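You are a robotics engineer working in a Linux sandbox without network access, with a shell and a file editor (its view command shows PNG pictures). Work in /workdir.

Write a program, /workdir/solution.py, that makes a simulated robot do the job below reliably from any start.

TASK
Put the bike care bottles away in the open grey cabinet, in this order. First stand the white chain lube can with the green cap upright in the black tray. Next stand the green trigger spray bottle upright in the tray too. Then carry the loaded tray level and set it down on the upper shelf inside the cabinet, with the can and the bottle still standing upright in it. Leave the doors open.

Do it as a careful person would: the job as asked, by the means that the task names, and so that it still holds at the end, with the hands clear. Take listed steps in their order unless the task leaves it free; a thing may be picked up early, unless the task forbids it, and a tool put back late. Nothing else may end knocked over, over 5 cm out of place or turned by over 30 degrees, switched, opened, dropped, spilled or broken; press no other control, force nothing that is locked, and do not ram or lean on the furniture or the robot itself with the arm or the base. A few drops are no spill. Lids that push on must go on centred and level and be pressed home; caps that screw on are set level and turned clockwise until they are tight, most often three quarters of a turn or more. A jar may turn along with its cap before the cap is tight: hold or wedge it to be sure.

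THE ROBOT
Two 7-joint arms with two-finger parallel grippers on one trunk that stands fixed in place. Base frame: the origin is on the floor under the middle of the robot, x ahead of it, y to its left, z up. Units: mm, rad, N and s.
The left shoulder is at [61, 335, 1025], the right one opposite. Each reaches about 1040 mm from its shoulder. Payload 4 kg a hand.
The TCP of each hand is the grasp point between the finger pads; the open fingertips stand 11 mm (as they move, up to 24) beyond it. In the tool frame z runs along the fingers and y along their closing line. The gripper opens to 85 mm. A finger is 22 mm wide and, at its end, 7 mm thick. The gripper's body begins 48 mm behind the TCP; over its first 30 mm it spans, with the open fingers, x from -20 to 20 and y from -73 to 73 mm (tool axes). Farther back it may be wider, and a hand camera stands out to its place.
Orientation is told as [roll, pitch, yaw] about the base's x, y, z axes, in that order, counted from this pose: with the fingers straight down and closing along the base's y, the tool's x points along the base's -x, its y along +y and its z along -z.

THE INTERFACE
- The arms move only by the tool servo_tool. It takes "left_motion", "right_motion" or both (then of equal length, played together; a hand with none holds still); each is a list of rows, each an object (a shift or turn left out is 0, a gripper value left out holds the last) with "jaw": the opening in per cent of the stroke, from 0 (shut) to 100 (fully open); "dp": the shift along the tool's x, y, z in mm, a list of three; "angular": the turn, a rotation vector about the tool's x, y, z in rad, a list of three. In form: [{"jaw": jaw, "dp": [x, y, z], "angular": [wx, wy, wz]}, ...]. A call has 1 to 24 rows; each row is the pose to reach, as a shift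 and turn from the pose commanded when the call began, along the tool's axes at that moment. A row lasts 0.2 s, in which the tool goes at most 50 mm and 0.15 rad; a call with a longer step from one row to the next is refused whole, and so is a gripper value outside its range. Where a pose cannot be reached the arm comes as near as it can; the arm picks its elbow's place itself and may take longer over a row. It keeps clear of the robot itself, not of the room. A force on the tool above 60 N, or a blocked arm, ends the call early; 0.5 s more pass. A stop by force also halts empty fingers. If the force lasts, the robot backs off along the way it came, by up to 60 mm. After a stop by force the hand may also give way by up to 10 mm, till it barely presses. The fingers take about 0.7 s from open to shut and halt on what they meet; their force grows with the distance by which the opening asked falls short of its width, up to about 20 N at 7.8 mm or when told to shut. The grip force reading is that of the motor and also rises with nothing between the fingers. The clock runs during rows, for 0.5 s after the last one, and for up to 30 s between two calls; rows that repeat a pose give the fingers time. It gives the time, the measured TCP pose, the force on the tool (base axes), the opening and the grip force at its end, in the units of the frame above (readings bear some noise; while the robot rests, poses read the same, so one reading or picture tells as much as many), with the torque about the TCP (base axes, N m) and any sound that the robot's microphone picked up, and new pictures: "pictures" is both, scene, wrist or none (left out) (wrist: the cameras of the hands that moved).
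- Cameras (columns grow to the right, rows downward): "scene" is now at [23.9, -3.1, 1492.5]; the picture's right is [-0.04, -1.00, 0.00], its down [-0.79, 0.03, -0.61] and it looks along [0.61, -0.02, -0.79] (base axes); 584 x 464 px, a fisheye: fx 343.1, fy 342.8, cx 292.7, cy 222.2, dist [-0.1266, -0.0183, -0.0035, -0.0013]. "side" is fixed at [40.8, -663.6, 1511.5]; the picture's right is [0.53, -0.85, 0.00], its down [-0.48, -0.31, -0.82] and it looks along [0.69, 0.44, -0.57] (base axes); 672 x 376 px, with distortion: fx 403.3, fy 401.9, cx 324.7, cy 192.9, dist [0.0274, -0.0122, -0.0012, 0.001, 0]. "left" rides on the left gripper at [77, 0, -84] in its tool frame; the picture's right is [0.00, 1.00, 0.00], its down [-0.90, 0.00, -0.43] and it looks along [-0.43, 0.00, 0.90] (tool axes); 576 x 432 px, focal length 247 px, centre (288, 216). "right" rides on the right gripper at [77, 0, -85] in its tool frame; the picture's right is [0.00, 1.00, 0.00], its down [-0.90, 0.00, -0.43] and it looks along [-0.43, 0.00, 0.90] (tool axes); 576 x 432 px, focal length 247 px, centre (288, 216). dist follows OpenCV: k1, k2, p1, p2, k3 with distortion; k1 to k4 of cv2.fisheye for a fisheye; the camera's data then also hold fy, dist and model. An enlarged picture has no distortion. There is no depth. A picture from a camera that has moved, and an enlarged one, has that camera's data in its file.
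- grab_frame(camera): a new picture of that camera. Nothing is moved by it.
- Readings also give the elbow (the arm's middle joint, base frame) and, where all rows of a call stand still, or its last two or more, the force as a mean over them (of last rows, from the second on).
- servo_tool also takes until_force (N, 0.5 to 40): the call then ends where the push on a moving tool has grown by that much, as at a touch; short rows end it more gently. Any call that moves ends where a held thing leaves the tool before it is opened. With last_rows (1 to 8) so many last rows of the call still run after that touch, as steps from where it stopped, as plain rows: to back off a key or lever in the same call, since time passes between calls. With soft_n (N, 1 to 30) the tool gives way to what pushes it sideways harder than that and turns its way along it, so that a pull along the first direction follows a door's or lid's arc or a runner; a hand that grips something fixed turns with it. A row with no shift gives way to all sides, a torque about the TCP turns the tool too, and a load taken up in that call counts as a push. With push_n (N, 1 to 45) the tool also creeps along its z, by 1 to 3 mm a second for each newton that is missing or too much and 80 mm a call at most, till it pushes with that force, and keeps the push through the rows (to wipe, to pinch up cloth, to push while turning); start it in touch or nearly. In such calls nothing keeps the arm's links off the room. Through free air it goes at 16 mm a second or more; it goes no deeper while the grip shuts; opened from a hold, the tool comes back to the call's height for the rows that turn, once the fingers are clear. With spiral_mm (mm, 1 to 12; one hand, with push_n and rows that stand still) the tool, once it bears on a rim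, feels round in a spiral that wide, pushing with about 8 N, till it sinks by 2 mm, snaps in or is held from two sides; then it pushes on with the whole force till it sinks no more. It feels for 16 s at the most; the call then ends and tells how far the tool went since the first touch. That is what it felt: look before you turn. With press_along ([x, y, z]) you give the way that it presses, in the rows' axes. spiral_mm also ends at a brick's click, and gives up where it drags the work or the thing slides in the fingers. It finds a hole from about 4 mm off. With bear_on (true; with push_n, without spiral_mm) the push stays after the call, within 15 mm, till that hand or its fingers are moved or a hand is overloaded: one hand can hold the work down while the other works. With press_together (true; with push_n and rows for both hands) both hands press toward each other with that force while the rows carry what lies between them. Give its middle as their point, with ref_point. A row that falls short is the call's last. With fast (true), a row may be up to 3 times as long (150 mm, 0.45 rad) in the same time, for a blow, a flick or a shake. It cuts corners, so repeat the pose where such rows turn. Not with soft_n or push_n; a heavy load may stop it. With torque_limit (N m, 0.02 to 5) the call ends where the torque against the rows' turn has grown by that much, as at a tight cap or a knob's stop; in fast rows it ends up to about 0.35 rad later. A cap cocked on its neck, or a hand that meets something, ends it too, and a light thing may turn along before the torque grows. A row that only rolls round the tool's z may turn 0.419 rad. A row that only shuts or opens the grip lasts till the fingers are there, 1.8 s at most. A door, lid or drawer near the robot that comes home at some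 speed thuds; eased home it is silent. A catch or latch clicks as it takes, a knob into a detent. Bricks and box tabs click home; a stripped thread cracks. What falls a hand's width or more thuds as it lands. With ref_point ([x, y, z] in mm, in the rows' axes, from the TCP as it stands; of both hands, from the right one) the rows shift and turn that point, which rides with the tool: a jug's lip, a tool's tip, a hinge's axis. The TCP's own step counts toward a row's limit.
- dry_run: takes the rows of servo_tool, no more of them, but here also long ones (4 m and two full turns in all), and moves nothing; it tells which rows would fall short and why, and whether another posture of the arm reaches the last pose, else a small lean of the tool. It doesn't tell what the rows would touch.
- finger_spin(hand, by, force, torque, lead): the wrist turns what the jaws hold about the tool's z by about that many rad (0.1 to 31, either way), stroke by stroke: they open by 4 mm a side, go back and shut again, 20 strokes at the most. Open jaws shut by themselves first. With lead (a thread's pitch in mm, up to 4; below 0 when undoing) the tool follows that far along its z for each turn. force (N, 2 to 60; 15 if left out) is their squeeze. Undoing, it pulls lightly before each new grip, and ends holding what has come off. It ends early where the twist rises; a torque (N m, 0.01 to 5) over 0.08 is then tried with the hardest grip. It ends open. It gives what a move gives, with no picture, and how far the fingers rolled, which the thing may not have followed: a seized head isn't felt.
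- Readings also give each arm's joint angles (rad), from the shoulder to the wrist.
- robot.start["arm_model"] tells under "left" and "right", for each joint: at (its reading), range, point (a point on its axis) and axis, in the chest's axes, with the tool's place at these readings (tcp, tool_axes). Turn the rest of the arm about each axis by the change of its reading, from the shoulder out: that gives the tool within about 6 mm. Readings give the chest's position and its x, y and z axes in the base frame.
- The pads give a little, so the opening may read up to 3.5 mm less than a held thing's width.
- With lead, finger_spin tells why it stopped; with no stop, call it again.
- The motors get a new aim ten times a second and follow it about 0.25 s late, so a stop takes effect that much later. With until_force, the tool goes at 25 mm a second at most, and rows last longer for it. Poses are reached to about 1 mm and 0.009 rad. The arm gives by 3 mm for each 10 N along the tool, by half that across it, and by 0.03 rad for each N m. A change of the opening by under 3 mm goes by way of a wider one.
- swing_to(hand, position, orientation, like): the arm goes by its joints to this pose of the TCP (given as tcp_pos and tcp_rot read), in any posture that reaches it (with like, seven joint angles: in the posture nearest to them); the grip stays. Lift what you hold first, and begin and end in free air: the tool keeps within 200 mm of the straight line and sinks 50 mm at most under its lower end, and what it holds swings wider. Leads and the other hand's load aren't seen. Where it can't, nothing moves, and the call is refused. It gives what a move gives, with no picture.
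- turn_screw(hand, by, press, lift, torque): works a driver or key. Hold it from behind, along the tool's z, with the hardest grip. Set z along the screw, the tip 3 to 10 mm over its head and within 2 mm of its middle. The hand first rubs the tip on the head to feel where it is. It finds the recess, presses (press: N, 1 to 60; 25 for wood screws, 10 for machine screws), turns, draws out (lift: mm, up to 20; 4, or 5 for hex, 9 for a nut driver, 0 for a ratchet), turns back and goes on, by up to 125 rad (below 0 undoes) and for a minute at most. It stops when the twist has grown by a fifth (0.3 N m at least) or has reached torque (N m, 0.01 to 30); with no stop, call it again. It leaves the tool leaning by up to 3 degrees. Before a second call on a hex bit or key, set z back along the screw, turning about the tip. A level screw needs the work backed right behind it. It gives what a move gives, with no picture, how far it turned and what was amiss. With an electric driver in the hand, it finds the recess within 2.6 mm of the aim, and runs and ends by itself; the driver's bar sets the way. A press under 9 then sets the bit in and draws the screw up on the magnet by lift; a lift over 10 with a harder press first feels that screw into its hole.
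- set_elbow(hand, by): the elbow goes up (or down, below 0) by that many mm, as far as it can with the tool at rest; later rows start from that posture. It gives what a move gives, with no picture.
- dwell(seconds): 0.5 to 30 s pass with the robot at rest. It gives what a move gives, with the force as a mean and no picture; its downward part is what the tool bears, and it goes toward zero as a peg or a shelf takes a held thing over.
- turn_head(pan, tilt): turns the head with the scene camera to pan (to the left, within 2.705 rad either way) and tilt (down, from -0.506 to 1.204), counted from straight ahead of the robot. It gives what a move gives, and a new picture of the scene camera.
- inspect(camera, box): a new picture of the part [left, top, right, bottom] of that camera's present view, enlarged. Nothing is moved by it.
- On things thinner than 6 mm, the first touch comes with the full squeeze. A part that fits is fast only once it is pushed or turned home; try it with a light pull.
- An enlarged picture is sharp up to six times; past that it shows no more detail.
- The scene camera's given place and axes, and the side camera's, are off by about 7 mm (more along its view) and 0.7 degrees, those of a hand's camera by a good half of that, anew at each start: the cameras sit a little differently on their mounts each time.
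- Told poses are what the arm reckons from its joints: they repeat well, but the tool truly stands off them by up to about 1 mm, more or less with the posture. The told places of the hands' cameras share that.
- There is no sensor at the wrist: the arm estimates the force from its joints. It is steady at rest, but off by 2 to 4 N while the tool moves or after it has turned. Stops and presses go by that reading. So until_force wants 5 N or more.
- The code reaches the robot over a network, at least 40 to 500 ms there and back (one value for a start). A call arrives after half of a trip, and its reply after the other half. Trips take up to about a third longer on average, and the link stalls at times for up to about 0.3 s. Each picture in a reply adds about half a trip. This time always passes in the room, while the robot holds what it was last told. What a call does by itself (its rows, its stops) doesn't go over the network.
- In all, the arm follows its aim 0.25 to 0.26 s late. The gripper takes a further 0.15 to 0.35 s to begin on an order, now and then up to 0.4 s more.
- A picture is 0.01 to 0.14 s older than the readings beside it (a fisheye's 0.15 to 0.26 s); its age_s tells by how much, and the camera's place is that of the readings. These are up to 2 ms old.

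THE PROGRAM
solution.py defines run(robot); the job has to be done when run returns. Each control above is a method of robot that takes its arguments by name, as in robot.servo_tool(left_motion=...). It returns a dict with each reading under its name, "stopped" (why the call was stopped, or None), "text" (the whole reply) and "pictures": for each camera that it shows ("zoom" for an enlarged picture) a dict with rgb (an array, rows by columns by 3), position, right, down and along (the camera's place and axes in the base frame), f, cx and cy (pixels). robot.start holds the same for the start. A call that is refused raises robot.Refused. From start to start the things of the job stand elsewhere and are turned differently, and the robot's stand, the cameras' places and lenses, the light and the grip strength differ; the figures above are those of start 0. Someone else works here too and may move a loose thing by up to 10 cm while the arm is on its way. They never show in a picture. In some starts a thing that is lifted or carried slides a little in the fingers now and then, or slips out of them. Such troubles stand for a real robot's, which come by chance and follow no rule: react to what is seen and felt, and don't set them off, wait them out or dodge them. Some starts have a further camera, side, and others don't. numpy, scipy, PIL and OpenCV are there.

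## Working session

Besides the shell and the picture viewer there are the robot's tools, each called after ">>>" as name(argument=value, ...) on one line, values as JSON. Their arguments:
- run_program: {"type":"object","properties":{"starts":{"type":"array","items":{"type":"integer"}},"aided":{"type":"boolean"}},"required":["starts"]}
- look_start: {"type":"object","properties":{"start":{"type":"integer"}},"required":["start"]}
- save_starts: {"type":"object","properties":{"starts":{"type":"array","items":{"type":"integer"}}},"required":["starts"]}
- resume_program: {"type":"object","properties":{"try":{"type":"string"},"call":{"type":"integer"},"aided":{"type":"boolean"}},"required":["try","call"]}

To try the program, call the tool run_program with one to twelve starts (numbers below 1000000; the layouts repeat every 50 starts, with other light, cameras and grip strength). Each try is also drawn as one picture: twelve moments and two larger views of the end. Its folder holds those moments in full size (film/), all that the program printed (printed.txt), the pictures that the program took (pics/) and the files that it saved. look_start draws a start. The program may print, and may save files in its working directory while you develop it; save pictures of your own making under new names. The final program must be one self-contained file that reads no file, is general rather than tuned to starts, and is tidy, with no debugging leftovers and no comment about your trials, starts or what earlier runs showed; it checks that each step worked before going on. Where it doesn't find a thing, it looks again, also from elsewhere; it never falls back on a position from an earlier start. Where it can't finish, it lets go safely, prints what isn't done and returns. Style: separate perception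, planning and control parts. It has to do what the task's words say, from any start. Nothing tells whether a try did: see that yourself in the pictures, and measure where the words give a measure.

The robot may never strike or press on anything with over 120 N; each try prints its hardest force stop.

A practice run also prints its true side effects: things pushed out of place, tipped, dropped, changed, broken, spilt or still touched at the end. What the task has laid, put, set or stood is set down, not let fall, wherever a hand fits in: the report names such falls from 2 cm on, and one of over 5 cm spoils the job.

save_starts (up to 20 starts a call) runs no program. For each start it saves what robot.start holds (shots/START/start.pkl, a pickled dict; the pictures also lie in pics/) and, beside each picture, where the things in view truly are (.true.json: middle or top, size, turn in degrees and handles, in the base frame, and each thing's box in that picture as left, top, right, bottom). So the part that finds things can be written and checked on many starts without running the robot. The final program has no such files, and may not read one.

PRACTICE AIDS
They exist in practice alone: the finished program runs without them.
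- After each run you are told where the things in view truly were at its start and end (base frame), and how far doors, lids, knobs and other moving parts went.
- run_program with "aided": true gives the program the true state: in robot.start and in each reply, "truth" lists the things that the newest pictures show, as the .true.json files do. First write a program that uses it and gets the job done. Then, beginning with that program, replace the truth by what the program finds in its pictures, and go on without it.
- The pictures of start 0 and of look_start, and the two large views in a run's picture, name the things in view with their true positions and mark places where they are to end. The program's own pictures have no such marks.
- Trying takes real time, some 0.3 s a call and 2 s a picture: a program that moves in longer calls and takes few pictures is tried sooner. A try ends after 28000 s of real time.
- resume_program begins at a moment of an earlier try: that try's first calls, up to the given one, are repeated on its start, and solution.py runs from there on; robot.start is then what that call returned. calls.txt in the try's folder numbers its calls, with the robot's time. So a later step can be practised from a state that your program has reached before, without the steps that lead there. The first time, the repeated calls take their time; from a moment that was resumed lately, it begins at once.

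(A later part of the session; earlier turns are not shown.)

```bash
cd /workdir && cat src/a_head* src/b_sight*
```

```text
"""Stand the lube can and the spray bottle in the tray, then carry the tray to the upper shelf.

The empty tray is first set lengthwise near the front of the cabinet's top. The can goes into its
far half and the bottle into its near half, and both hands pinch its long walls for the carry.

Parts: shapes, perception, planning, control, job. Units are mm, rad and N; a pose is a 4 x 4
matrix in the base frame, and most geometry works on whole stacks of poses at once.
"""
import itertools
from collections import namedtuple

import cv2
import numpy as np
from scipy.spatial.transform import Rotation

# ======================================================================================
# Geometry and the shapes of things
# ======================================================================================

SIDES = ("left", "right")
DEG = np.pi / 180
STROKE = 85.0
TOOL_DOWN = np.diag([-1.0, 1.0, -1.0])      # the tool's axes at orientation [0, 0, 0]

# Cabinet frame: on the floor under the middle of the top's front edge, x into the cabinet.
TOP_Z, TOP_THICK, TOP_DEPTH, TOP_HALF = 900.0, 19.0, 450.0, 375.0
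SHELF_Z, SHELF_FRONT, SHELF_HALF = 482.0, 32.0, 345.0
DOOR_HINGE, DOOR_WIDTH, DOOR_SPLAY, DOOR_Z = (-8.0, 345.0), 335.0, 15 * DEG, 878.0

# Frames of the loose things: the middle of the foot, z up. The tray's x runs along its long
# side; the bottle's x points the way of its nozzle.
TRAY_HALF, TRAY_HEIGHT, TRAY_FLOOR = (101.0, 86.0), 34.0, 4.0
TRAY_WALL, WALL_SLOPE = (92.0, 77.0), 7.5 * DEG       # where the walls are pinched, and their lean
CAN_RADIUS, CAN_HEIGHT, CAP_Z = 33.0, 176.0, 130.0
BOTTLE_HEIGHT = 225.0
WEIGHT = {"can": 4.0, "bottle": 5.5, "tray": 2.2}
FLOOR_HALF, CAN_SEAT = (88.0, 73.0), 47.0           # the tray's floor, and where the can goes on its x axis


class Failure(Exception):
    """The job cannot be taken any further."""


class Setback(Exception):
    """A step went wrong; the job goes on from what is seen next."""


def shift(x=0.0, y=0.0, z=0.0):
    x, y, z = np.broadcast_arrays(x, y, z)
    pose = np.tile(np.eye(4), x.shape + (1, 1))
    pose[..., :3, 3] = np.stack([x, y, z], -1)
    return pose


def turn(axis, angle):
    """Rotation about the axis 'x', 'y' or 'z'."""
    angle = np.asarray(angle, float)
    i, j = {"x": (1, 2), "y": (2, 0), "z": (0, 1)}[axis]
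    pose = np.tile(np.eye(4), angle.shape + (1, 1))
    pose[..., i, i] = pose[..., j, j] = np.cos(angle)
    pose[..., j, i], pose[..., i, j] = np.sin(angle), -np.sin(angle)
    return pose


def placed(x, y, z, yaw=0.0):
    return shift(x, y, z) @ turn("z", yaw)


def from_parts(position, rotation):
    pose = shift(*np.moveaxis(np.asarray(position, float), -1, 0))
    pose[..., :3, :3] = rotation
    return pose


def inverse(pose):
    return np.linalg.inv(pose)


def origin(pose):
    return pose[..., :3, 3]


def yaw_of(pose):
    return np.arctan2(pose[..., 1, 0], pose[..., 0, 0])


def tilt_of(pose):
    return np.arccos(np.clip(pose[..., 2, 2], -1, 1))


def wrapped(angle, period=2 * np.pi):
    return (angle + period / 2) % period - period / 2


def length(vector):
    return np.linalg.norm(vector, axis=-1)


def unit(vector):
    return vector / (length(vector)[..., None] + 1e-12)


def carried(pose, points):
    """Points (P, 3) of the pose's frame, in the outer frame."""
    return np.asarray(points, float) @ np.swapaxes(pose[..., :3, :3], -1, -2) + pose[..., None, :3, 3]


def rotation_vector(pose):
    rotations = Rotation.from_matrix(pose[..., :3, :3].reshape(-1, 3, 3))
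    return rotations.as_rotvec().reshape(pose.shape[:-2] + (3,))


def displacement(move, spin):
    """The pose that is shifted by move and turned by the rotation vector spin."""
    spin = np.asarray(spin, float)
    matrices = Rotation.from_rotvec(spin.reshape(-1, 3)).as_matrix()
    return from_parts(move, matrices.reshape(spin.shape[:-1] + (3, 3)))


def gap(a, b):
    """The distance and the angle between two poses."""
    step = inverse(a) @ b
    return length(origin(step)), length(rotation_vector(step))


def between(a, b, fractions):
    """Poses at these fractions of the straight way from a to b, along a new first axis."""
    step = inverse(a) @ b
    return a @ displacement(np.multiply.outer(fractions, origin(step)),
                            np.multiply.outer(fractions, rotation_vector(step)))


def raised(pose, height):
    return shift(0, 0, height) @ pose


def at_height(pose, height):
    return raised(pose, height - pose[..., 2, 3])


def pointing(azimuth, dip):
    """The tool's fingers toward an azimuth, dip below level, with its camera on top."""
    return turn("z", azimuth) @ turn("y", np.pi / 2 + np.asarray(dip)) @ turn("z", np.pi)


def grid(*axes):
    """Every combination of the values, as one flat array for each axis."""
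    return [a.ravel() for a in np.meshgrid(*axes, indexing="ij")]


def best_first(scores, count):
    return np.argsort(-scores, kind="stable")[:count]


def prism(frame, x, y, z, radius=0.0):
    """A box over these ranges of a frame, its upright edges rounded: (pose, half sizes, radius)."""
    ranges = np.array([x, y, z], float)
    return frame @ shift(*ranges.mean(1)), np.abs(ranges[:, 1] - ranges[:, 0]) / 2, radius


def ground_under(pose):
    """The height of the top or of the shelf, whichever a thing is over."""
    return TOP_Z if pose[2, 3] > TOP_Z - 100 else SHELF_Z


def door_frame(sign):
    """A door's hinge in the cabinet frame, x along the door; sign is +1 for the left one."""
    return placed(DOOR_HINGE[0], sign * DOOR_HINGE[1], 0, np.pi - sign * DOOR_SPLAY)


def furniture_prisms(cabinet):
    """The cabinet, the wall behind it and the room that the tool chest beside it takes up."""
    depth, width = (0, TOP_DEPTH), (-TOP_HALF, TOP_HALF)
    prisms = [prism(cabinet, depth, width, (TOP_Z - TOP_THICK, TOP_Z)),
              prism(cabinet, (SHELF_FRONT, TOP_DEPTH), width, (0, SHELF_Z)),
              prism(cabinet, (TOP_DEPTH + 15, 900), (-2000, 2000), (0, 2500)),
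              prism(cabinet, (-50, TOP_DEPTH), (465, 1250), (0, 965)),
              prism(cabinet, (160, 345), (575, 765), (965, 1235))]
    for sign in (1, -1):
        prisms.append(prism(cabinet, depth, (sign * (SHELF_HALF + 5), sign * TOP_HALF), (0, TOP_Z)))
        prisms.append(prism(cabinet @ door_frame(sign), (0, DOOR_WIDTH), (-12, 12), (0, DOOR_Z + 2)))
    return prisms


def thing_prisms(name, pose):
    if name == "tray":
        x, y = TRAY_HALF
        return [prism(pose, (-x, x), (-y, y), (0, TRAY_HEIGHT), 10)]
    if name == "can":
        span = (-CAN_RADIUS, CAN_RADIUS)
        return [prism(pose, span, span, (0, CAN_HEIGHT), CAN_RADIUS)]
    return [prism(pose, (-40, 40), (-26, 26), (0, 105), 24),
            prism(pose, (-29, 29), (-21, 21), (105, 135), 20),
            prism(pose, (-16, 48), (-16, 16), (135, 190), 14),
            prism(pose, (-41, 58), (-12, 12), (181, BOTTLE_HEIGHT))]


def thing_balls(name):
    """Balls (x, y, z, radius) that fill a thing, in its own frame."""
    if name == "tray":
        x, y = np.array(TRAY_HALF) - 15
        ring = [(u * x, v * y) for u in np.linspace(-1, 1, 7) for v in np.linspace(-1, 1, 6)
                if max(abs(u), abs(v)) == 1]
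        return np.array([(u, v, 17, 17) for u, v in ring])
    if name == "can":
        return np.array([(0, 0, z, CAN_RADIUS) for z in (33, 70, 107, 144)])
    return np.array([(x, 0, z, 26) for x in (-14, 14) for z in (26, 55, 82)]
                    + [(0, 0, 120, 23), (0, 0, 160, 17), (41, 0, 170, 12)]
                    + [(x, 0, 208, 17) for x in (-25, 0, 22, 44)], float)


def fingertip_reach(opening):
    """How far the fingertips stand beyond the TCP at an opening."""
    return 24 - 57 * (1 - np.sqrt(1 - ((opening / 2 - 5) / 57) ** 2))


def hand_balls(opening):
    """Balls (x, y, z, radius) that fill the gripper and its cameras, in the tool frame."""
    tip, half = fingertip_reach(opening), opening / 2
    knee = np.array([half + 19, tip - 48, 16])
    knuckle = np.array([53 + opening / 12, -68 - opening / 3, 15])
    finger = [(half + 6, tip - 11, 12), (half + 8, tip - 30, 14), knee, (knee + knuckle) / 2, knuckle]
    balls = [(0, sign * y, z, r) for y, z, r in finger for sign in (1, -1)]
    balls += [(0, 0, -70, 22), (0, 24, -86, 24), (0, -24, -86, 24), (0, 0, -122, 39),
              (84, 0, -103, 20), (55, 0, -115, 12), (-43, 0, -97, 17), (-43, 0, -116, 17)]
    balls += [(60, y, -159, 23) for y in (-28, 0, 28)]
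    return np.array(balls, float)


class Arm:
    """Kinematics of one arm. Joint angles come in stacks (..., 7)."""

    def __init__(self, start, side):
        model = start["arm_model"][side]
        chest = from_parts(start["chest position"], np.array(start["chest axes"]).T)
        self.reading = np.array(model["at"])
        self.low, self.high = np.array(model["range"]).T
        self.points = carried(chest, model["point"])
        self.axes = unit(np.array(model["axis"]) @ chest[:3, :3].T)
        tool_axes = Rotation.from_matrix(np.array(model["tool_axes"]).T).as_matrix()
        self.tool = chest @ from_parts(model["tcp"], tool_axes)
        self.twists = np.zeros((7, 4, 4))
        self.twists[:, :3, :3] = np.cross(np.eye(3), self.axes[:, None])
        self.twists[:, :3, 3] = np.cross(self.points, self.axes)
        self.upright, points, axes = self.forward(np.zeros(7))
        self.roll_signs = np.sign(axes[::2, 2])
        self.shoulder = np.append(points[0, :2], points[1, 2])
        self.upper, self.fore, self.hand = np.diff(np.append(points[1::2, 2], self.upright[2, 3]))

    def forward(self, joints):
        """The tool's pose, and a point on each joint's axis with its direction."""
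        change = (np.asarray(joints) - self.reading)[..., None, None]
        frames = np.eye(4) + np.sin(change) * self.twists + (1 - np.cos(change)) * (self.twists @ self.twists)
        for i in range(1, 7):
            frames[..., i, :, :] = frames[..., i - 1, :, :] @ frames[..., i, :, :]
        turns = frames[..., :3, :3]
        points = (turns @ self.points[..., None])[..., 0] + origin(frames)
        return frames[..., 6, :, :] @ self.tool, points, (turns @ self.axes[..., None])[..., 0]

    def track(self, joints, target, rounds):
        """The least change of the joints that meets the target, and whether it does."""
        for remaining in range(rounds, -1, -1):
            tool, points, axes = self.forward(joints)
            spin = np.cross(tool[..., :3, :3], target[..., :3, :3], axis=-2).sum(-1) / 2
            error = np.concatenate([(origin(target) - origin(tool)) / 300, spin], -1)
            if not remaining:
                return joints, length(error) < 0.005
            columns = np.concatenate([np.cross(axes, origin(tool)[..., None, :] - points) / 300, axes], -1)
            gram = np.swapaxes(columns, -1, -2) @ columns + 1e-3 * np.eye(6)
            step = (columns @ np.linalg.solve(gram, error[..., None]))[..., 0]
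            joints = np.clip(joints + np.clip(step, -0.4, 0.4), self.low, self.high)

    def wrist_reach(self, tool):
        """The vector from the shoulder to the wrist."""
        return origin(tool) - self.hand * tool[..., :3, 2] - self.shoulder

    def postures(self, targets, swivels=np.arange(-100, 101, 20) * DEG):
        """Postures for a stack of targets: the index of each one's target, and its joints."""
        reach = length(self.wrist_reach(targets))
        within = np.flatnonzero((reach > 200) & (reach < self.upper + self.fore - 3))
        index, swivel, flip = grid(within, swivels, [1, -1])
        wrist, reach = self.wrist_reach(targets)[index], reach[index, None]
        line = wrist / reach
        across = unit(np.cross(line, [0, 0, 1]))
        out = np.cos(swivel)[:, None] * np.cross(across, line) + np.sin(swivel)[:, None] * across
        along = (self.upper ** 2 - self.fore ** 2 + reach ** 2) / (2 * reach)
        elbow = along * line + np.sqrt(self.upper ** 2 - along ** 2) * out
        upper, fore = unit(elbow), unit(wrist - elbow)
        bend_axis = unit(np.cross(upper, fore))
        shoulder_turn = np.stack([np.cross(bend_axis, upper), bend_axis, upper], -1)
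        fore_turn = np.stack([np.cross(bend_axis, fore), bend_axis, fore], -1)
        wrist_turn = np.swapaxes(fore_turn, 1, 2) @ targets[index, :3, :3] @ self.upright[:3, :3].T
        joints = np.column_stack([*self.roll_pitch_roll(shoulder_turn, 1), np.arccos((upper * fore).sum(1)),
                                  *self.roll_pitch_roll(wrist_turn, flip)])
        joints[:, ::2] *= self.roll_signs
        keep = self.slack(joints) > 0
        joints, met = self.track(joints[keep], targets[index[keep]], 4)
        return index[keep][met], joints[met]

    @staticmethod
    def roll_pitch_roll(matrix, sign):
        """Angles about z, y and z that make up the rotation, the middle one with this sign."""
        return (np.arctan2(sign * matrix[:, 1, 2], sign * matrix[:, 0, 2]),
                sign * np.arccos(np.clip(matrix[:, 2, 2], -1, 1)),
                np.arctan2(sign * matrix[:, 2, 1], -sign * matrix[:, 2, 0]))

    def slack(self, joints):
        """How far the posture is from the nearest joint limit, or from a stretched elbow."""
        room = np.minimum(joints - self.low, self.high - joints).min(-1)
        return np.minimum(room, joints[..., 3] - 0.22)

    def shoulder_torque(self, joints, load):
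        """The torque (N m) with which the shoulder holds up the arm and a load in the hand."""
        tool, points, axes = self.forward(joints)
        weights = ((19.4, points[..., 3, :]), (19.9, points[..., 5, :]), (10.4 + load, origin(tool)))
        moment = sum(weight * (place - self.shoulder) for weight, place in weights)
        return np.abs(np.cross(moment, axes[..., 1, :])[..., 2]) / 1000

    def balls(self, joints, opening):
        """Centres and radii of balls that fill the arm, from the upper arm out to the hand."""
        tool, points, _ = self.forward(joints)
        weights = np.zeros((len(LINK_BALLS), 7))
        for row, (joint, fraction, _) in zip(weights, LINK_BALLS):
            row[joint], row[min(joint + 2, 6)] = 1 - fraction, fraction
        hand = hand_balls(opening)
        return (np.concatenate([weights @ points, carried(tool, hand[:, :3])], -2),
                np.concatenate([[radius for _, _, radius in LINK_BALLS], hand[:, 3]]))


def distinctness(joints):
    """1 where shoulder and wrist are both well bent, falling to 0 where two of their axes line up."""
    return np.minimum(np.abs(joints[..., [1, 5]]) / [0.2, 0.35], 1.0).min(-1)


# Balls along the links: the joint that a link starts at, the fraction of its length, the radius.
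LINK_BALLS = ([(1, f, 50) for f in (0.2, 0.35, 0.5, 0.65, 0.8)] + [(1, 0.92, 58), (3, 0.0, 60)]
              + [(3, f, r) for f, r in ((0.17, 54), (0.34, 46), (0.5, 42), (0.66, 42), (0.83, 48))]
              + [(5, f, r) for f, r in ((0.0, 52), (0.22, 46), (0.45, 41), (0.68, 40), (0.9, 40))])
UPPER_ARM_BALLS, FINGER_BALLS = 7, 10
< truncated lines 340-532 >
...p.maximum(profile[:-4] - profile[4:], 0)
        best = (np.sqrt(step) * np.exp(-(marks[2:-2, None] / 11) ** 2)).argmax(0)
        near = np.abs(np.arange(len(step))[:, None] - best) <= 3
        peak = (step * near).max(0)
        weights = near * np.maximum(step - 0.6 * peak, 0)
        return marks[2:-2] @ weights / (weights.sum(0) + 1e-9) * stride, np.clip(2 * peak - 0.4, 0, 1)

    def slopes(self, outline, frame):
        """How far each outline point moves outward (px) with the six small motions of a frame."""
        moved = self.project(outline.points[:, None] + frame[:3, :3].T) - outline.pixels[:, None]
        along = (moved * outline.normals[:, None]).sum(-1)
        return np.hstack([along, np.cross(carried(inverse(frame), outline.points), along)])


def pose_error(reference, pose):
    step = inverse(reference) @ pose
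    return np.concatenate([origin(step), rotation_vector(step)])


def level_shifts(frame, reach, step):
    """A square of level shifts along a frame's axes."""
    steps = np.arange(-reach, reach + 1, step)
    return origin(shift(*grid(steps, steps))) @ frame[:3, :3].T


class Sight:
    """Knows where the things are. things holds their poses; one that is set there is the next look's guess."""

    def __init__(self, driver):
        self.driver = driver
        self.things, self.clutter = {}, []
        self.mounts = dict.fromkeys(CAMERAS, np.eye(4))
        self.known, self.covariance = dict(self.mounts), np.diag(ERRORS ** 2)       # from the looks so far
        self.views, self.pads_found, self.box = {}, set(), None

    # ---- taking pictures

    def find_cabinet(self):
        """Find the cabinet, turning the head elsewhere while it is not seen, and aim the head at it."""
        pictures = {camera: self.driver.robot.start["pictures"][camera] for camera in CAMERAS}
        for pan in (None, 0.0, -0.9, 0.9, -1.8, 1.8):
            if pan is not None:
                pictures["scene"] = self.driver.call("turn_head", pan=pan, tilt=0.85)["pictures"]["scene"]
            self.take_in(pictures)
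            self.assume("cabinet", self.search_cabinet(), CABINET_ERROR)
            self.fit(COARSE)
            if self.support("cabinet") > LIKELY:
                return self.aim_head()
        raise Failure("the cabinet cannot be found")

    def aim_head(self):
        """Turn the head to the cabinet, and choose the part of its view that is enlarged from now on."""
        cabinet = self.things["cabinet"]
        x, y, z = origin(cabinet @ shift(150, 0, TOP_Z)) - origin(self.views["scene"].pose)
        reply = self.driver.call("turn_head", pan=float(np.arctan2(y, x)), tilt=float(np.arctan2(-z, np.hypot(x, y))))
        view = View("scene", reply["pictures"]["scene"], self.mounts)
        corners = [(x, y, z) for y in (-TOP_HALF - 25, TOP_HALF + 25) for x, z in (
            (0, TOP_Z), (60, TOP_Z + BOTTLE_HEIGHT), (TOP_DEPTH, TOP_Z + BOTTLE_HEIGHT), (0, SHELF_Z - 40))]
        pixels = np.clip(view.project(carried(cabinet, corners)), 0, view.size)
        self.box = [int(value) for value in (*pixels.min(0), *pixels.max(0))]

    def look(self, held=()):
        """Update every pose from new pictures; held names a thing in hand, and then those that ride on it."""
        pictures = {"scene": self.driver.call("inspect", camera="scene", box=self.box)["pictures"]["zoom"]}
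        for side in SIDES:
            pictures[side] = self.driver.call("grab_frame", camera=side)["pictures"][side]
        self.digest(pictures, held)

    def take_in(self, pictures):
        driver = self.driver
        self.views = {camera: View(camera, picture, self.mounts) for camera, picture in pictures.items()}
        self.balls = np.vstack([np.column_stack(driver.arms[side].balls(driver.joints(side), driver.opening(side)))
                                for side in SIDES]) + [0, 0, 0, 2]
        self.open_sides = {side for side in SIDES if side in pictures and driver.opening(side) > STROKE - 1.5}
        for side in self.open_sides - self.pads_found:
            self.search_pads(side)

    def digest(self, pictures, held):
        self.take_in(pictures)
        if held:
            self.assume_held(held)
        for name in WEIGHT:
            if self.things.get(name) is not self.known.get(name):
                self.assume(name, self.resting(name, self.things[name]), STANDING_ERROR)
        unsure = np.sqrt(self.covariance.diagonal()[:3].sum()) > 8
        covariance = self.fit(COARSE if unsure else FINE)
        for name in ("tray", "bottle", "can"):
            if name not in held and self.found_elsewhere(name):
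                covariance = self.fit(FINE)
        self.covariance = covariance + np.diag(DRIFTS ** 2)
        self.known = {name: pose for name, pose in {**self.mounts, **self.things}.items() if name not in held}

    def find_clutter(self):
        """Note the room taken by coloured things on the upper shelf, and by all that is behind them."""
        cabinet, view, cell = self.things["cabinet"], self.views["scene"], 3.0
        x, y = np.meshgrid(np.arange(SHELF_FRONT + 10, 340, cell), np.arange(-SHELF_HALF, SHELF_HALF, cell))
        points = origin(cabinet @ shift(x, y, SHELF_Z))
        tints = np.log(cv2.remap(view.rgb, np.float32(view.project(points)), None, cv2.INTER_LINEAR) + 10)
        tints -= tints.mean(-1, keepdims=True)
        hidden = blocked(origin(view.pose), points.reshape(-1, 3), self.balls, furniture_prisms(cabinet)[:1])
        coloured = (length(tints - np.median(tints, (0, 1))) > 0.19) & ~hidden.reshape(x.shape)
        count, labels = cv2.connectedComponents(cv2.morphologyEx(np.uint8(coloured), cv2.MORPH_OPEN, np.ones((3, 3))))
        patches = [labels == label for label in range(1, count)]
        self.clutter = [prism(cabinet, (x[patch].min(), TOP_DEPTH), (y[patch].min(), y[patch].max()),
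                              (SHELF_Z, SHELF_Z + CLUTTER_HEIGHT), min(np.ptp(y[patch]) / 2, 45))
                        for patch in patches if patch.sum() > 30]

    # ---- weighing a pose

    def outlines(self, name, pose):
        """A thing's outline in each view, less what the robot, the furniture and other things hide."""
        balls = [self.balls] + [np.column_stack([carried(self.things[other], thing_balls(other)[:, :3]),
                                                 thing_balls(other)[:, 3] + 2])
                                for other in WEIGHT if other != name and other in self.things]
        prisms = furniture_prisms(self.things["cabinet"])
        if name == "bottle":                    # its own head and neck hide the orange parts from behind
            prisms += [prism(pose, (-42, 45), (-15, 15), (181, 227)), prism(pose, (-11, 11), (-11, 11), (110, 190))]
        return [(view, view.outline(EDGES[name], pose, np.vstack(balls), prisms)) for view in self.views.values()]

    def evidence(self, name, pose, margin):
        return np.concatenate([view.agreement(outline, margin)[0] for view, outline in self.outlines(name, pose)])

    def support(self, name, pose=None, margin=2.0):
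        """The share of a thing's outline that is seen; it is low also where little of it is in view."""
        pose = self.things.get(name) if pose is None else pose
        scores = [] if pose is None else self.evidence(name, pose, margin)
        return np.sum(scores) / (len(scores) + 6)

    def sees(self, name):
        return self.support(name) > FOUND

    def misses(self, name):
        """Whether a thing's place is in view, and the thing is not there."""
        return (FOUND - self.evidence(name, self.things[name], 3.0)).sum() > 6

    def likeliest(self, name, poses, margin):
        return max(poses, key=lambda pose: (self.evidence(name, pose, margin) - 0.3).sum())

    def resting(self, name, pose):
        """The pose in which a thing stands level on what is under it."""
        (x, y, _), ground = origin(pose), ground_under(pose)
        if name != "tray" and "tray" in self.things:
            ground += TRAY_FLOOR * (np.abs(origin(inverse(self.things["tray"]) @ pose)[:2]) < FLOOR_HALF).all()
        return placed(x, y, ground, yaw_of(pose))

    # ---- searching

    def best_shift(self, name, poses, shifts, margin, cameras=CAMERAS):
        """Of these poses after each of these shifts, the one at which the outline agrees best."""
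        scores = np.zeros((len(poses), len(shifts)))
        for (row, pose), view in itertools.product(zip(scores, poses), self.views.values()):
            if view.camera in cameras:
                outline = view.outline(EDGES[name], pose)
                outline = Outline(*(a[::len(outline.cues) // 60 + 1] for a in outline))
                row += view.agreement(outline, margin, view.project(outline.points + shifts[:, None])).sum(1)
        i, j = np.unravel_index(scores.argmax(), scores.shape)
        return shift(*shifts[j]) @ poses[i]

    def search_cabinet(self):
        """The likeliest pose of a cabinet that faces the robot from within its reach."""
        poses = turn("z", np.arange(-120, 121, 4) * DEG) @ shift(550)
        return self.best_shift("cabinet", poses, level_shifts(np.eye(4), 320, 16), 16.0, ["scene"])

    def search_top(self, name):
        """The likeliest pose of a thing that stands anywhere on the cabinet's top."""
        cabinet = self.things["cabinet"]
        yaws = yaw_of(self.things.get(name, cabinet)) + YAWS[name]
        found = [self.best_shift(name, placed(*origin(cabinet @ shift(x, y, TOP_Z)), yaws),
                                 level_shifts(cabinet, 72, 8), 6.0)
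                 for x, y in zip(*grid([80, 230, 380], [-300, -150, 0, 150, 300]))]
        pose = self.resting(name, self.likeliest(name, found, 5.0))
        return self.best_shift(name, pose @ turn("z", YAWS[name] / 20), level_shifts(cabinet, 10, 2), 3.0)

    def found_elsewhere(self, name):
        """Look for a thing that is not clearly seen at its place. Tells whether it has a new one."""
        guess = self.things.get(name)
        if guess is not None and (ground_under(guess) == SHELF_Z or self.support(name) > SURE):
            found = guess @ turn("z", np.pi if name == "bottle" else 0)
        else:
            found = self.search_top(name)
        better = self.support(name, found, 3.0) > max(self.support(name, guess, 3.0) + 0.06, LIKELY)
        if better:
            self.assume(name, found, STANDING_ERROR)
        return better

    def search_slide(self, names):
        """How far the held things have most likely slid down in the fingers."""
        pose = self.things[names[0]]
        drops = np.arange(0, np.clip(pose[2, 3] - ground_under(pose), 0, 70) + 4, 3.0)
        return max(drops, key=lambda drop: sum((self.evidence(name, raised(self.things[name], -drop), 3.0) - 0.3).sum()
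                                               for name in names))

    def search_pads(self, side):
        """Move a hand's camera on its mount till it sees the finger pads where they are."""
        view, tool = self.views[side], self.driver.pose(side)
        steps = np.linspace(-1, 1, 21)
        shifts = origin(shift(*grid(10 * steps, 10 * steps, 18 * steps))) @ view.pose[:3, :3].T
        seeming = self.best_shift("pads", [tool], shifts, 1.2, [side])
        if view.agreement(view.outline(EDGES["pads"], seeming), 1.2).mean() > 0.85:
            self.mounts[side] = inverse(view.told) @ tool @ inverse(seeming) @ view.pose
            self.pads_found.add(side)

    # ---- fitting

    def assume(self, name, pose, error):
        """Start afresh on a pose, with these standard deviations."""
        self.things[name] = self.known[name] = pose
        own = np.repeat(np.array(UNKNOWNS) == name, 6)
        self.covariance[own] = self.covariance[:, own] = 0
        self.covariance[own, own] = np.square(error)

    def assume_held(self, names):
        """Start afresh on things that can only move as one, with the first of them."""
        drop, shared = self.search_slide(names), np.zeros((len(UNKNOWNS), 6, 6))
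        for name in names:
            self.assume(name, raised(self.things[name], -drop), RIDING_ERROR)
            local = inverse(self.things[name]) @ self.things[names[0]]
            axes = local[:3, :3]
            shared[UNKNOWNS.index(name)] = np.block([[axes, np.cross(origin(local), axes.T).T], [0 * axes, axes]])
        shared = shared.reshape(-1, 6) * (ONE_HAND_ERROR if len(names) == 1 else TWO_HAND_ERROR)
        self.covariance += shared @ shared.T

    def fit(self, reaches):
        """Adjust all poses to the edges within each reach in turn; returns their covariance."""
        prior = np.linalg.inv(self.covariance)
        for reach in reaches:
            slopes, offsets, weights, scales = self.measure(reach)
            poses = {**self.mounts, **self.things}
            off = np.concatenate([pose_error(self.known[name], poses[name]) if name in poses else np.zeros(6)
                                  for name in UNKNOWNS])
            change = np.zeros(len(prior))
            for width in (2.0, 0.5, 0.3, 0.2):
                tolerance = np.maximum(reach * scales, 4.0) * width
                weighted = slopes.T * weights / (1 + ((offsets - slopes @ change) / tolerance) ** 2) ** 2
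                information = prior + weighted @ slopes
                change = np.linalg.solve(information, weighted @ offsets - prior @ off)
            for name, step in zip(UNKNOWNS, change.reshape(-1, 6)):
                if name in poses:
                    (self.mounts if name in CAMERAS else self.things)[name] = poses[name] @ displacement(step[:3], step[3:])
        return np.linalg.inv(information)

    def measure(self, reach):
        """For each outline point: its slopes by all poses, its edge's offset, a weight, and its scale."""
        sightings = [(name, *pair) for name, pose in self.things.items() for pair in self.outlines(name, pose)]
        sightings += [("pads", self.views[side], self.views[side].outline(EDGES["pads"], self.driver.pose(side)))
                      for side in self.open_sides & self.pads_found]
        rows = [(np.zeros((0, len(ERRORS))), [], [], [])]
        for name, view, outline in sightings:
            count = len(outline.cues)
            if count:
                slopes = np.zeros((count, len(UNKNOWNS), 6))
                slopes[:, UNKNOWNS.index(view.camera)] = -view.slopes(outline, view.pose)
                if name != "pads":
                    slopes[:, UNKNOWNS.index(name)] = view.slopes(outline, self.things[name])
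                    slopes[:, UNKNOWNS.index("can"), 5] = 0             # it is round
                offsets, clear = view.edge_offsets(outline, 2.0 if name == "pads" else reach)
                variance = 0.6 ** 2 + ((0.2 if name == "pads" else 0.8) * outline.scale) ** 2
                rows.append((slopes.reshape(count, -1), offsets, clear / variance / (1 + count / 25), outline.scale))
        return [np.concatenate(column) for column in zip(*rows)]
```

```bash
cd /workdir && sed -n 1,200p src/b_sight.py
```

```text
# ======================================================================================
# Perception
# ======================================================================================
# Each thing is a set of edges. Those on its outline are sought in the pictures of all three
# cameras, and one least-squares fit gives the things' poses and the errors of the cameras' mounts.

CAMERAS = ("scene", *SIDES)
UNKNOWNS = (*CAMERAS, "cabinet", *WEIGHT)
# How the inside of an outline differs from the outside, and a clear step in each of these cues.
# The cabinet's paint is a bluish grey, against which the tray is dark and yellowish.
GREEN, ORANGE, LIGHT, BLUISH, DRAB = range(5)
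CONTRAST = (22.0, 30.0, 0.15, 0.05, 0.3)
SURE, LIKELY, FOUND = 0.65, 0.5, 0.38           # shares of an outline that are seen where they should be
COARSE, FINE = (30, 22, 15, 10, 6, 4, 3), (12, 8, 5, 4, 3)      # mm within which edges are sought, in turn
CLUTTER_HEIGHT = 130.0

# Standard deviations of poses, at first and from look to look: shifts along x, y and z, then turns about them.
SCENE_ERROR, SCENE_DRIFT = (5, 5, 10, 0.012, 0.012, 0.012), (0.2, 0.2, 0.2, 2e-4, 2e-4, 2e-4)
WRIST_ERROR, WRIST_DRIFT = (2.5, 2.5, 5, 0.007, 0.007, 0.007), (0.3, 0.3, 0.3, 6e-4, 6e-4, 6e-4)
CABINET_ERROR, CABINET_DRIFT = (40, 40, 0.2, 1e-4, 1e-4, 0.1), (0.1, 0.1, 0, 0, 0, 1e-4)
STANDING_ERROR, STANDING_DRIFT = (30, 30, 0.3, 0.002, 0.002, 0.5), (3, 3, 0, 0, 0, 0.05)
ONE_HAND_ERROR, TWO_HAND_ERROR = (2, 2, 10, 0.04, 0.04, 0.15), (2, 2, 6, 0.05, 0.015, 0.03)
RIDING_ERROR = (1.5, 1.5, 0.4, 0.003, 0.003, 0.02)
ERRORS = np.concatenate([SCENE_ERROR, *[WRIST_ERROR] * 2, CABINET_ERROR, *[STANDING_ERROR] * 3])
DRIFTS = np.concatenate([SCENE_DRIFT, *[WRIST_DRIFT] * 2, CABINET_DRIFT, *[STANDING_DRIFT] * 3])

Edges = namedtuple("Edges", "points first second cues")       # first, second: normals of the faces that meet
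Outline = namedtuple("Outline", "points pixels normals scale cues")     # scale: pixels to a mm


def joined(*parts):
    return Edges(*map(np.concatenate, zip(*parts)))


def solid(cue, rings, power=2.0, count=40):
    """The edges of a mesh through superellipses, each given as (z, middle's x, half length, half width)."""
    rings = np.array(rings, float)
    heights = np.union1d(rings[:, 0], np.arange(rings[0, 0], rings[-1, 0], 6.0))
    z, x, a, b = (np.interp(heights, rings[:, 0], column)[:, None] for column in rings.T)
    angle = np.linspace(0, 2 * np.pi, count, endpoint=False)
    radius = (np.abs(np.cos(angle)) ** power + np.abs(np.sin(angle)) ** power) ** (-1 / power)
    corners = np.stack(np.broadcast_arrays(x + a * radius * np.cos(angle), b * radius * np.sin(angle), z), -1)
    following = np.roll(corners, -1, 1)
    faces = unit(np.cross(following[:-1] - corners[1:], following[1:] - corners[:-1]))
    lid = np.zeros_like(faces[:1]) + [0, 0, 1]
    points, first, second = (np.concatenate(pair).reshape(-1, 3) for pair in (
        ((corners + following) / 2, (corners[:-1] + corners[1:]) / 2),
        (np.concatenate([-lid, faces]), np.roll(faces, 1, 1)),
        (np.concatenate([faces, lid]), faces)))
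    return Edges(points, first, second, np.full(len(points), cue))


def border(cue, start, end, outward, count):
    """A straight edge of a thin plate."""
    points = np.linspace(start, end, 2 * count + 1)[1::2]
    face = np.zeros_like(points) + unit(np.cross(np.subtract(end, start), outward))
    lip = 0.05 * unit(np.array(outward, float))
    return Edges(points, lip + face, lip - face, np.full(count, cue))


def cabinet_edges():
    """The rim of the top and the front of the upper shelf."""
    parts = [border(LIGHT, (x, -SHELF_HALF, z - TOP_THICK), (x, SHELF_HALF, z - TOP_THICK), (-1, 0, -1), count)
             for x, z, count in ((0, TOP_Z, 40), (SHELF_FRONT, SHELF_Z, 20))]
    parts += [border(BLUISH, (0, y, TOP_Z), (TOP_DEPTH, y, TOP_Z), (0, y, 0), 24) for y in (-TOP_HALF, TOP_HALF)]
    parts += [border(BLUISH, (TOP_DEPTH, -TOP_HALF, TOP_Z), (TOP_DEPTH, TOP_HALF, TOP_Z), (1, 0, 0), 30)]
    return joined(*parts)


def pad_edges():
    """The light flanks of the fully open finger pads, in the tool frame."""
    x, near, far, parts = 11.3, -26.3, 8.0, []
    for sign in (1, -1):
        inner, outer = sign * 43.85, sign * 49.2
        parts += [border(LIGHT, (x, inner, near), (x, inner, far), (0, -sign, 0), 12),
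                  border(LIGHT, (x, outer, near), (x, outer, -2), (0, sign, 0), 10),
                  border(LIGHT, (x, inner, near), (x, outer, near), (0, 0, -1), 5)]
    return joined(*parts)


def bottle_edges():
    """The green body, less its labels and its joint to the collar, and the orange collar, trigger and nozzle."""
    body = solid(GREEN, [(0, 0, 35, 21), (4, 0, 40.5, 26), (75, 0, 40.7, 26), (87, 0, 38.4, 24.3), (103, 0, 30.4, 20),
                         (118, 0, 22.8, 17.7), (132, 0, 15.6, 14.8), (140, 0, 12.6, 12.6), (160, 0, 12.3, 12.3)], 2.2)
    x, _, z = body.points.T
    bare = (z < 158) & ((z > 66) | (np.abs(x) > 34))
    return joined(Edges(*(a[bare] for a in body)),
                  solid(ORANGE, [(163, 0, 16, 16), (180, 0, 16, 16)], count=20),
                  solid(ORANGE, [(156, 36.5, 3, 5), (164, 43, 4, 6), (180, 41, 5, 6), (195, 38, 6, 6)], 4, 12),
                  solid(ORANGE, [(206, 51, 7, 7.5), (221, 51, 7, 7.5)], 4, 16))


EDGES = {
    "cabinet": cabinet_edges(), "pads": pad_edges(), "bottle": bottle_edges(),
    "tray": solid(DRAB, [(0, 0, 90.5, 75.5), (TRAY_HEIGHT - 2, 0, *TRAY_HALF), (TRAY_HEIGHT, 0, *TRAY_HALF)], 16, 80),
    "can": solid(GREEN, [(CAP_Z, 0, 32.7, 32.7), (170, 0, 32.2, 32.2), (174, 0, 31, 31), (CAN_HEIGHT, 0, 27, 27)])}
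YAWS = {"tray": np.arange(-90, 90, 6) * DEG, "can": np.zeros(1), "bottle": np.arange(-180, 180, 20) * DEG}


def blocked(eye, points, balls, prisms):
    """Whether a ball (x, y, z, radius) or a prism stands between the eye and each point."""
    distance = length(points - eye)
    offsets = balls[:, :3] - eye
    along = (points - eye) / distance[:, None] @ offsets.T
    aside = (offsets ** 2).sum(1) - along ** 2
    hidden = ((aside < balls[:, 3] ** 2) & (along > balls[:, 3]) & (along < distance[:, None] + 10)).any(1)
    for pose, half, _ in prisms:
        start, *ends = carried(inverse(pose), [eye, *points])
        crossings = (np.array([3 - half, half - 3])[:, None] - start) / (np.array(ends) - start + 1e-9)
        entry, leaving = crossings.min(0).max(-1), crossings.max(0).min(-1)
        hidden |= (entry < leaving) & (entry > 0) & (entry < 1 - 3 / distance)
    return hidden


class View:
    """One picture, and the place from which it was taken."""

    def __init__(self, camera, picture, mounts):
        self.camera, self.mounts = camera, mounts
        axes = Rotation.from_matrix(np.array([picture[key] for key in ("right", "down", "along")]).T)
        self.told = from_parts(picture["position"], axes.as_matrix())
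        self.focal = np.array([picture["f"], picture.get("fy", picture["f"])])
        self.centre = np.array([picture["cx"], picture["cy"]])
        self.fisheye = picture["dist"] if picture.get("model") == "fisheye" else None
        self.size = np.array(picture["rgb"].shape[1::-1])
        self.rgb = cv2.GaussianBlur(picture["rgb"].astype(np.float32), (0, 0), 0.7)
        grey = self.rgb.mean(-1)
        red, green, blue = np.moveaxis(self.rgb, -1, 0)
        gain = np.clip(100 / (cv2.GaussianBlur(grey, (0, 0), 12) + 1), 1, 2.2)
        light = np.log(grey + 15)
        tint = np.log(blue + 15) - light
        usual = np.median(tint[light > 3.5])
        bluish = 1.5 * np.clip(tint - usual, -0.1, 0.1)
        cues = (gain * np.maximum(green - np.maximum(red, blue), 0),
                gain * np.maximum(np.minimum(red - green, green - blue), 0), light, bluish, -5 * bluish - 0.5 * light)
        self.cues = [np.float32(cue / contrast) for cue, contrast in zip(cues, CONTRAST)]

    @property
    def pose(self):
        return self.told @ self.mounts[self.camera]

    def project(self, points):
        local = (points - origin(self.pose)) @ self.pose[:3, :3]
        if self.fisheye is None:
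            return local[..., :2] / np.maximum(local[..., 2:], 1.0) * self.focal + self.centre
        angle = np.arctan2(length(local[..., :2]), local[..., 2])
        bent = angle * np.polyval([*self.fisheye[::-1], 1], np.minimum(angle, 1.3) ** 2)
        return unit(local[..., :2]) * bent[..., None] * self.focal + self.centre

    def contains(self, pixels):
        return ((pixels > 4) & (pixels < self.size - 5)).all(-1)

    def sample(self, pixels, cues):
        """The cue of each outline point, at pixels (K, N, 2)."""
        values = np.zeros(pixels.shape[:-1])
        for cue in np.unique(cues):
            values[:, cues == cue] = cv2.remap(self.cues[cue], np.float32(pixels[:, cues == cue]), None,
                                               cv2.INTER_LINEAR, borderMode=cv2.BORDER_REPLICATE)
        return values

    def outline(self, edges, pose, balls=np.zeros((0, 4)), prisms=()):
        """The points of a thing's outline that are in the picture and not hidden."""
        eye = origin(self.pose)
        toward = carried(inverse(pose), [eye]) - edges.points
        first, second = (edges.first * toward).sum(1), (edges.second * toward).sum(1)
        on = first * second < 0
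        normals = unit(np.abs(second[on, None]) * edges.first[on] + np.abs(first[on, None]) * edges.second[on])
        points, normals = carried(pose, edges.points[on]), normals @ pose[:3, :3].T
        pixels = self.project(points)
        tangents = unit(self.project(points + np.cross(normals, unit(points - eye))) - pixels)
        across = tangents[:, ::-1] * [1, -1]
        scale = ((self.project(points + normals) - pixels) * across).sum(1)
        shown = self.contains(pixels) & ((points - eye) @ self.pose[:3, 2] > 20) & ~blocked(eye, points, balls, prisms)
        return Outline(*(a[shown] for a in (points, pixels, across * np.sign(scale)[:, None], np.abs(scale), edges.cues[on])))

    def agreement(self, outline, margin, pixels=None):
        """How well each outline point has its cue on the inside and not on the outside, 1 at best."""
        pixels = outline.pixels[None] if pixels is None else pixels
        if not len(outline.cues):
            return np.zeros(pixels.shape[:-1])
        offset = outline.normals * np.maximum(margin * outline.scale, 2.0)[:, None]
        step = self.sample(pixels - offset, outline.cues) - self.sample(pixels + offset, outline.cues)
        return np.clip(step, -0.5, 1) * self.contains(pixels)

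    def edge_offsets(self, outline, reach):
        """How far outward (px) the likeliest edge lies from each outline point, and how clear it is."""
        marks = np.arange(-12, 13)
        stride = np.maximum(reach * outline.scale, 4.0) / 10
        line = outline.pixels + marks[:, None, None] * stride[:, None] * outline.normals
        profile = np.mean([self.sample(line + side * outline.normals[:, ::-1] * [1, -1], outline.cues)
                           for side in (-1.5, 0, 1.5)], 0)
        step = np.maximum(profile[:-4] - profile[4:], 0)
        best = (np.sqrt(step) * np.exp(-(marks[2:-2, None] / 11) ** 2)).argmax(0)
        near = np.abs(np.arange(len(step))[:, None] - best) <= 3
        peak = (step * near).max(0)
        weights = near * np.maximum(step - 0.6 * peak, 0)
        return marks[2:-2] @ weights / (weights.sum(0) + 1e-9) * stride, np.clip(2 * peak - 0.4, 0, 1)

    def slopes(self, outline, frame):
        """How far each outline point moves outward (px) with the six small motions of a frame."""
```

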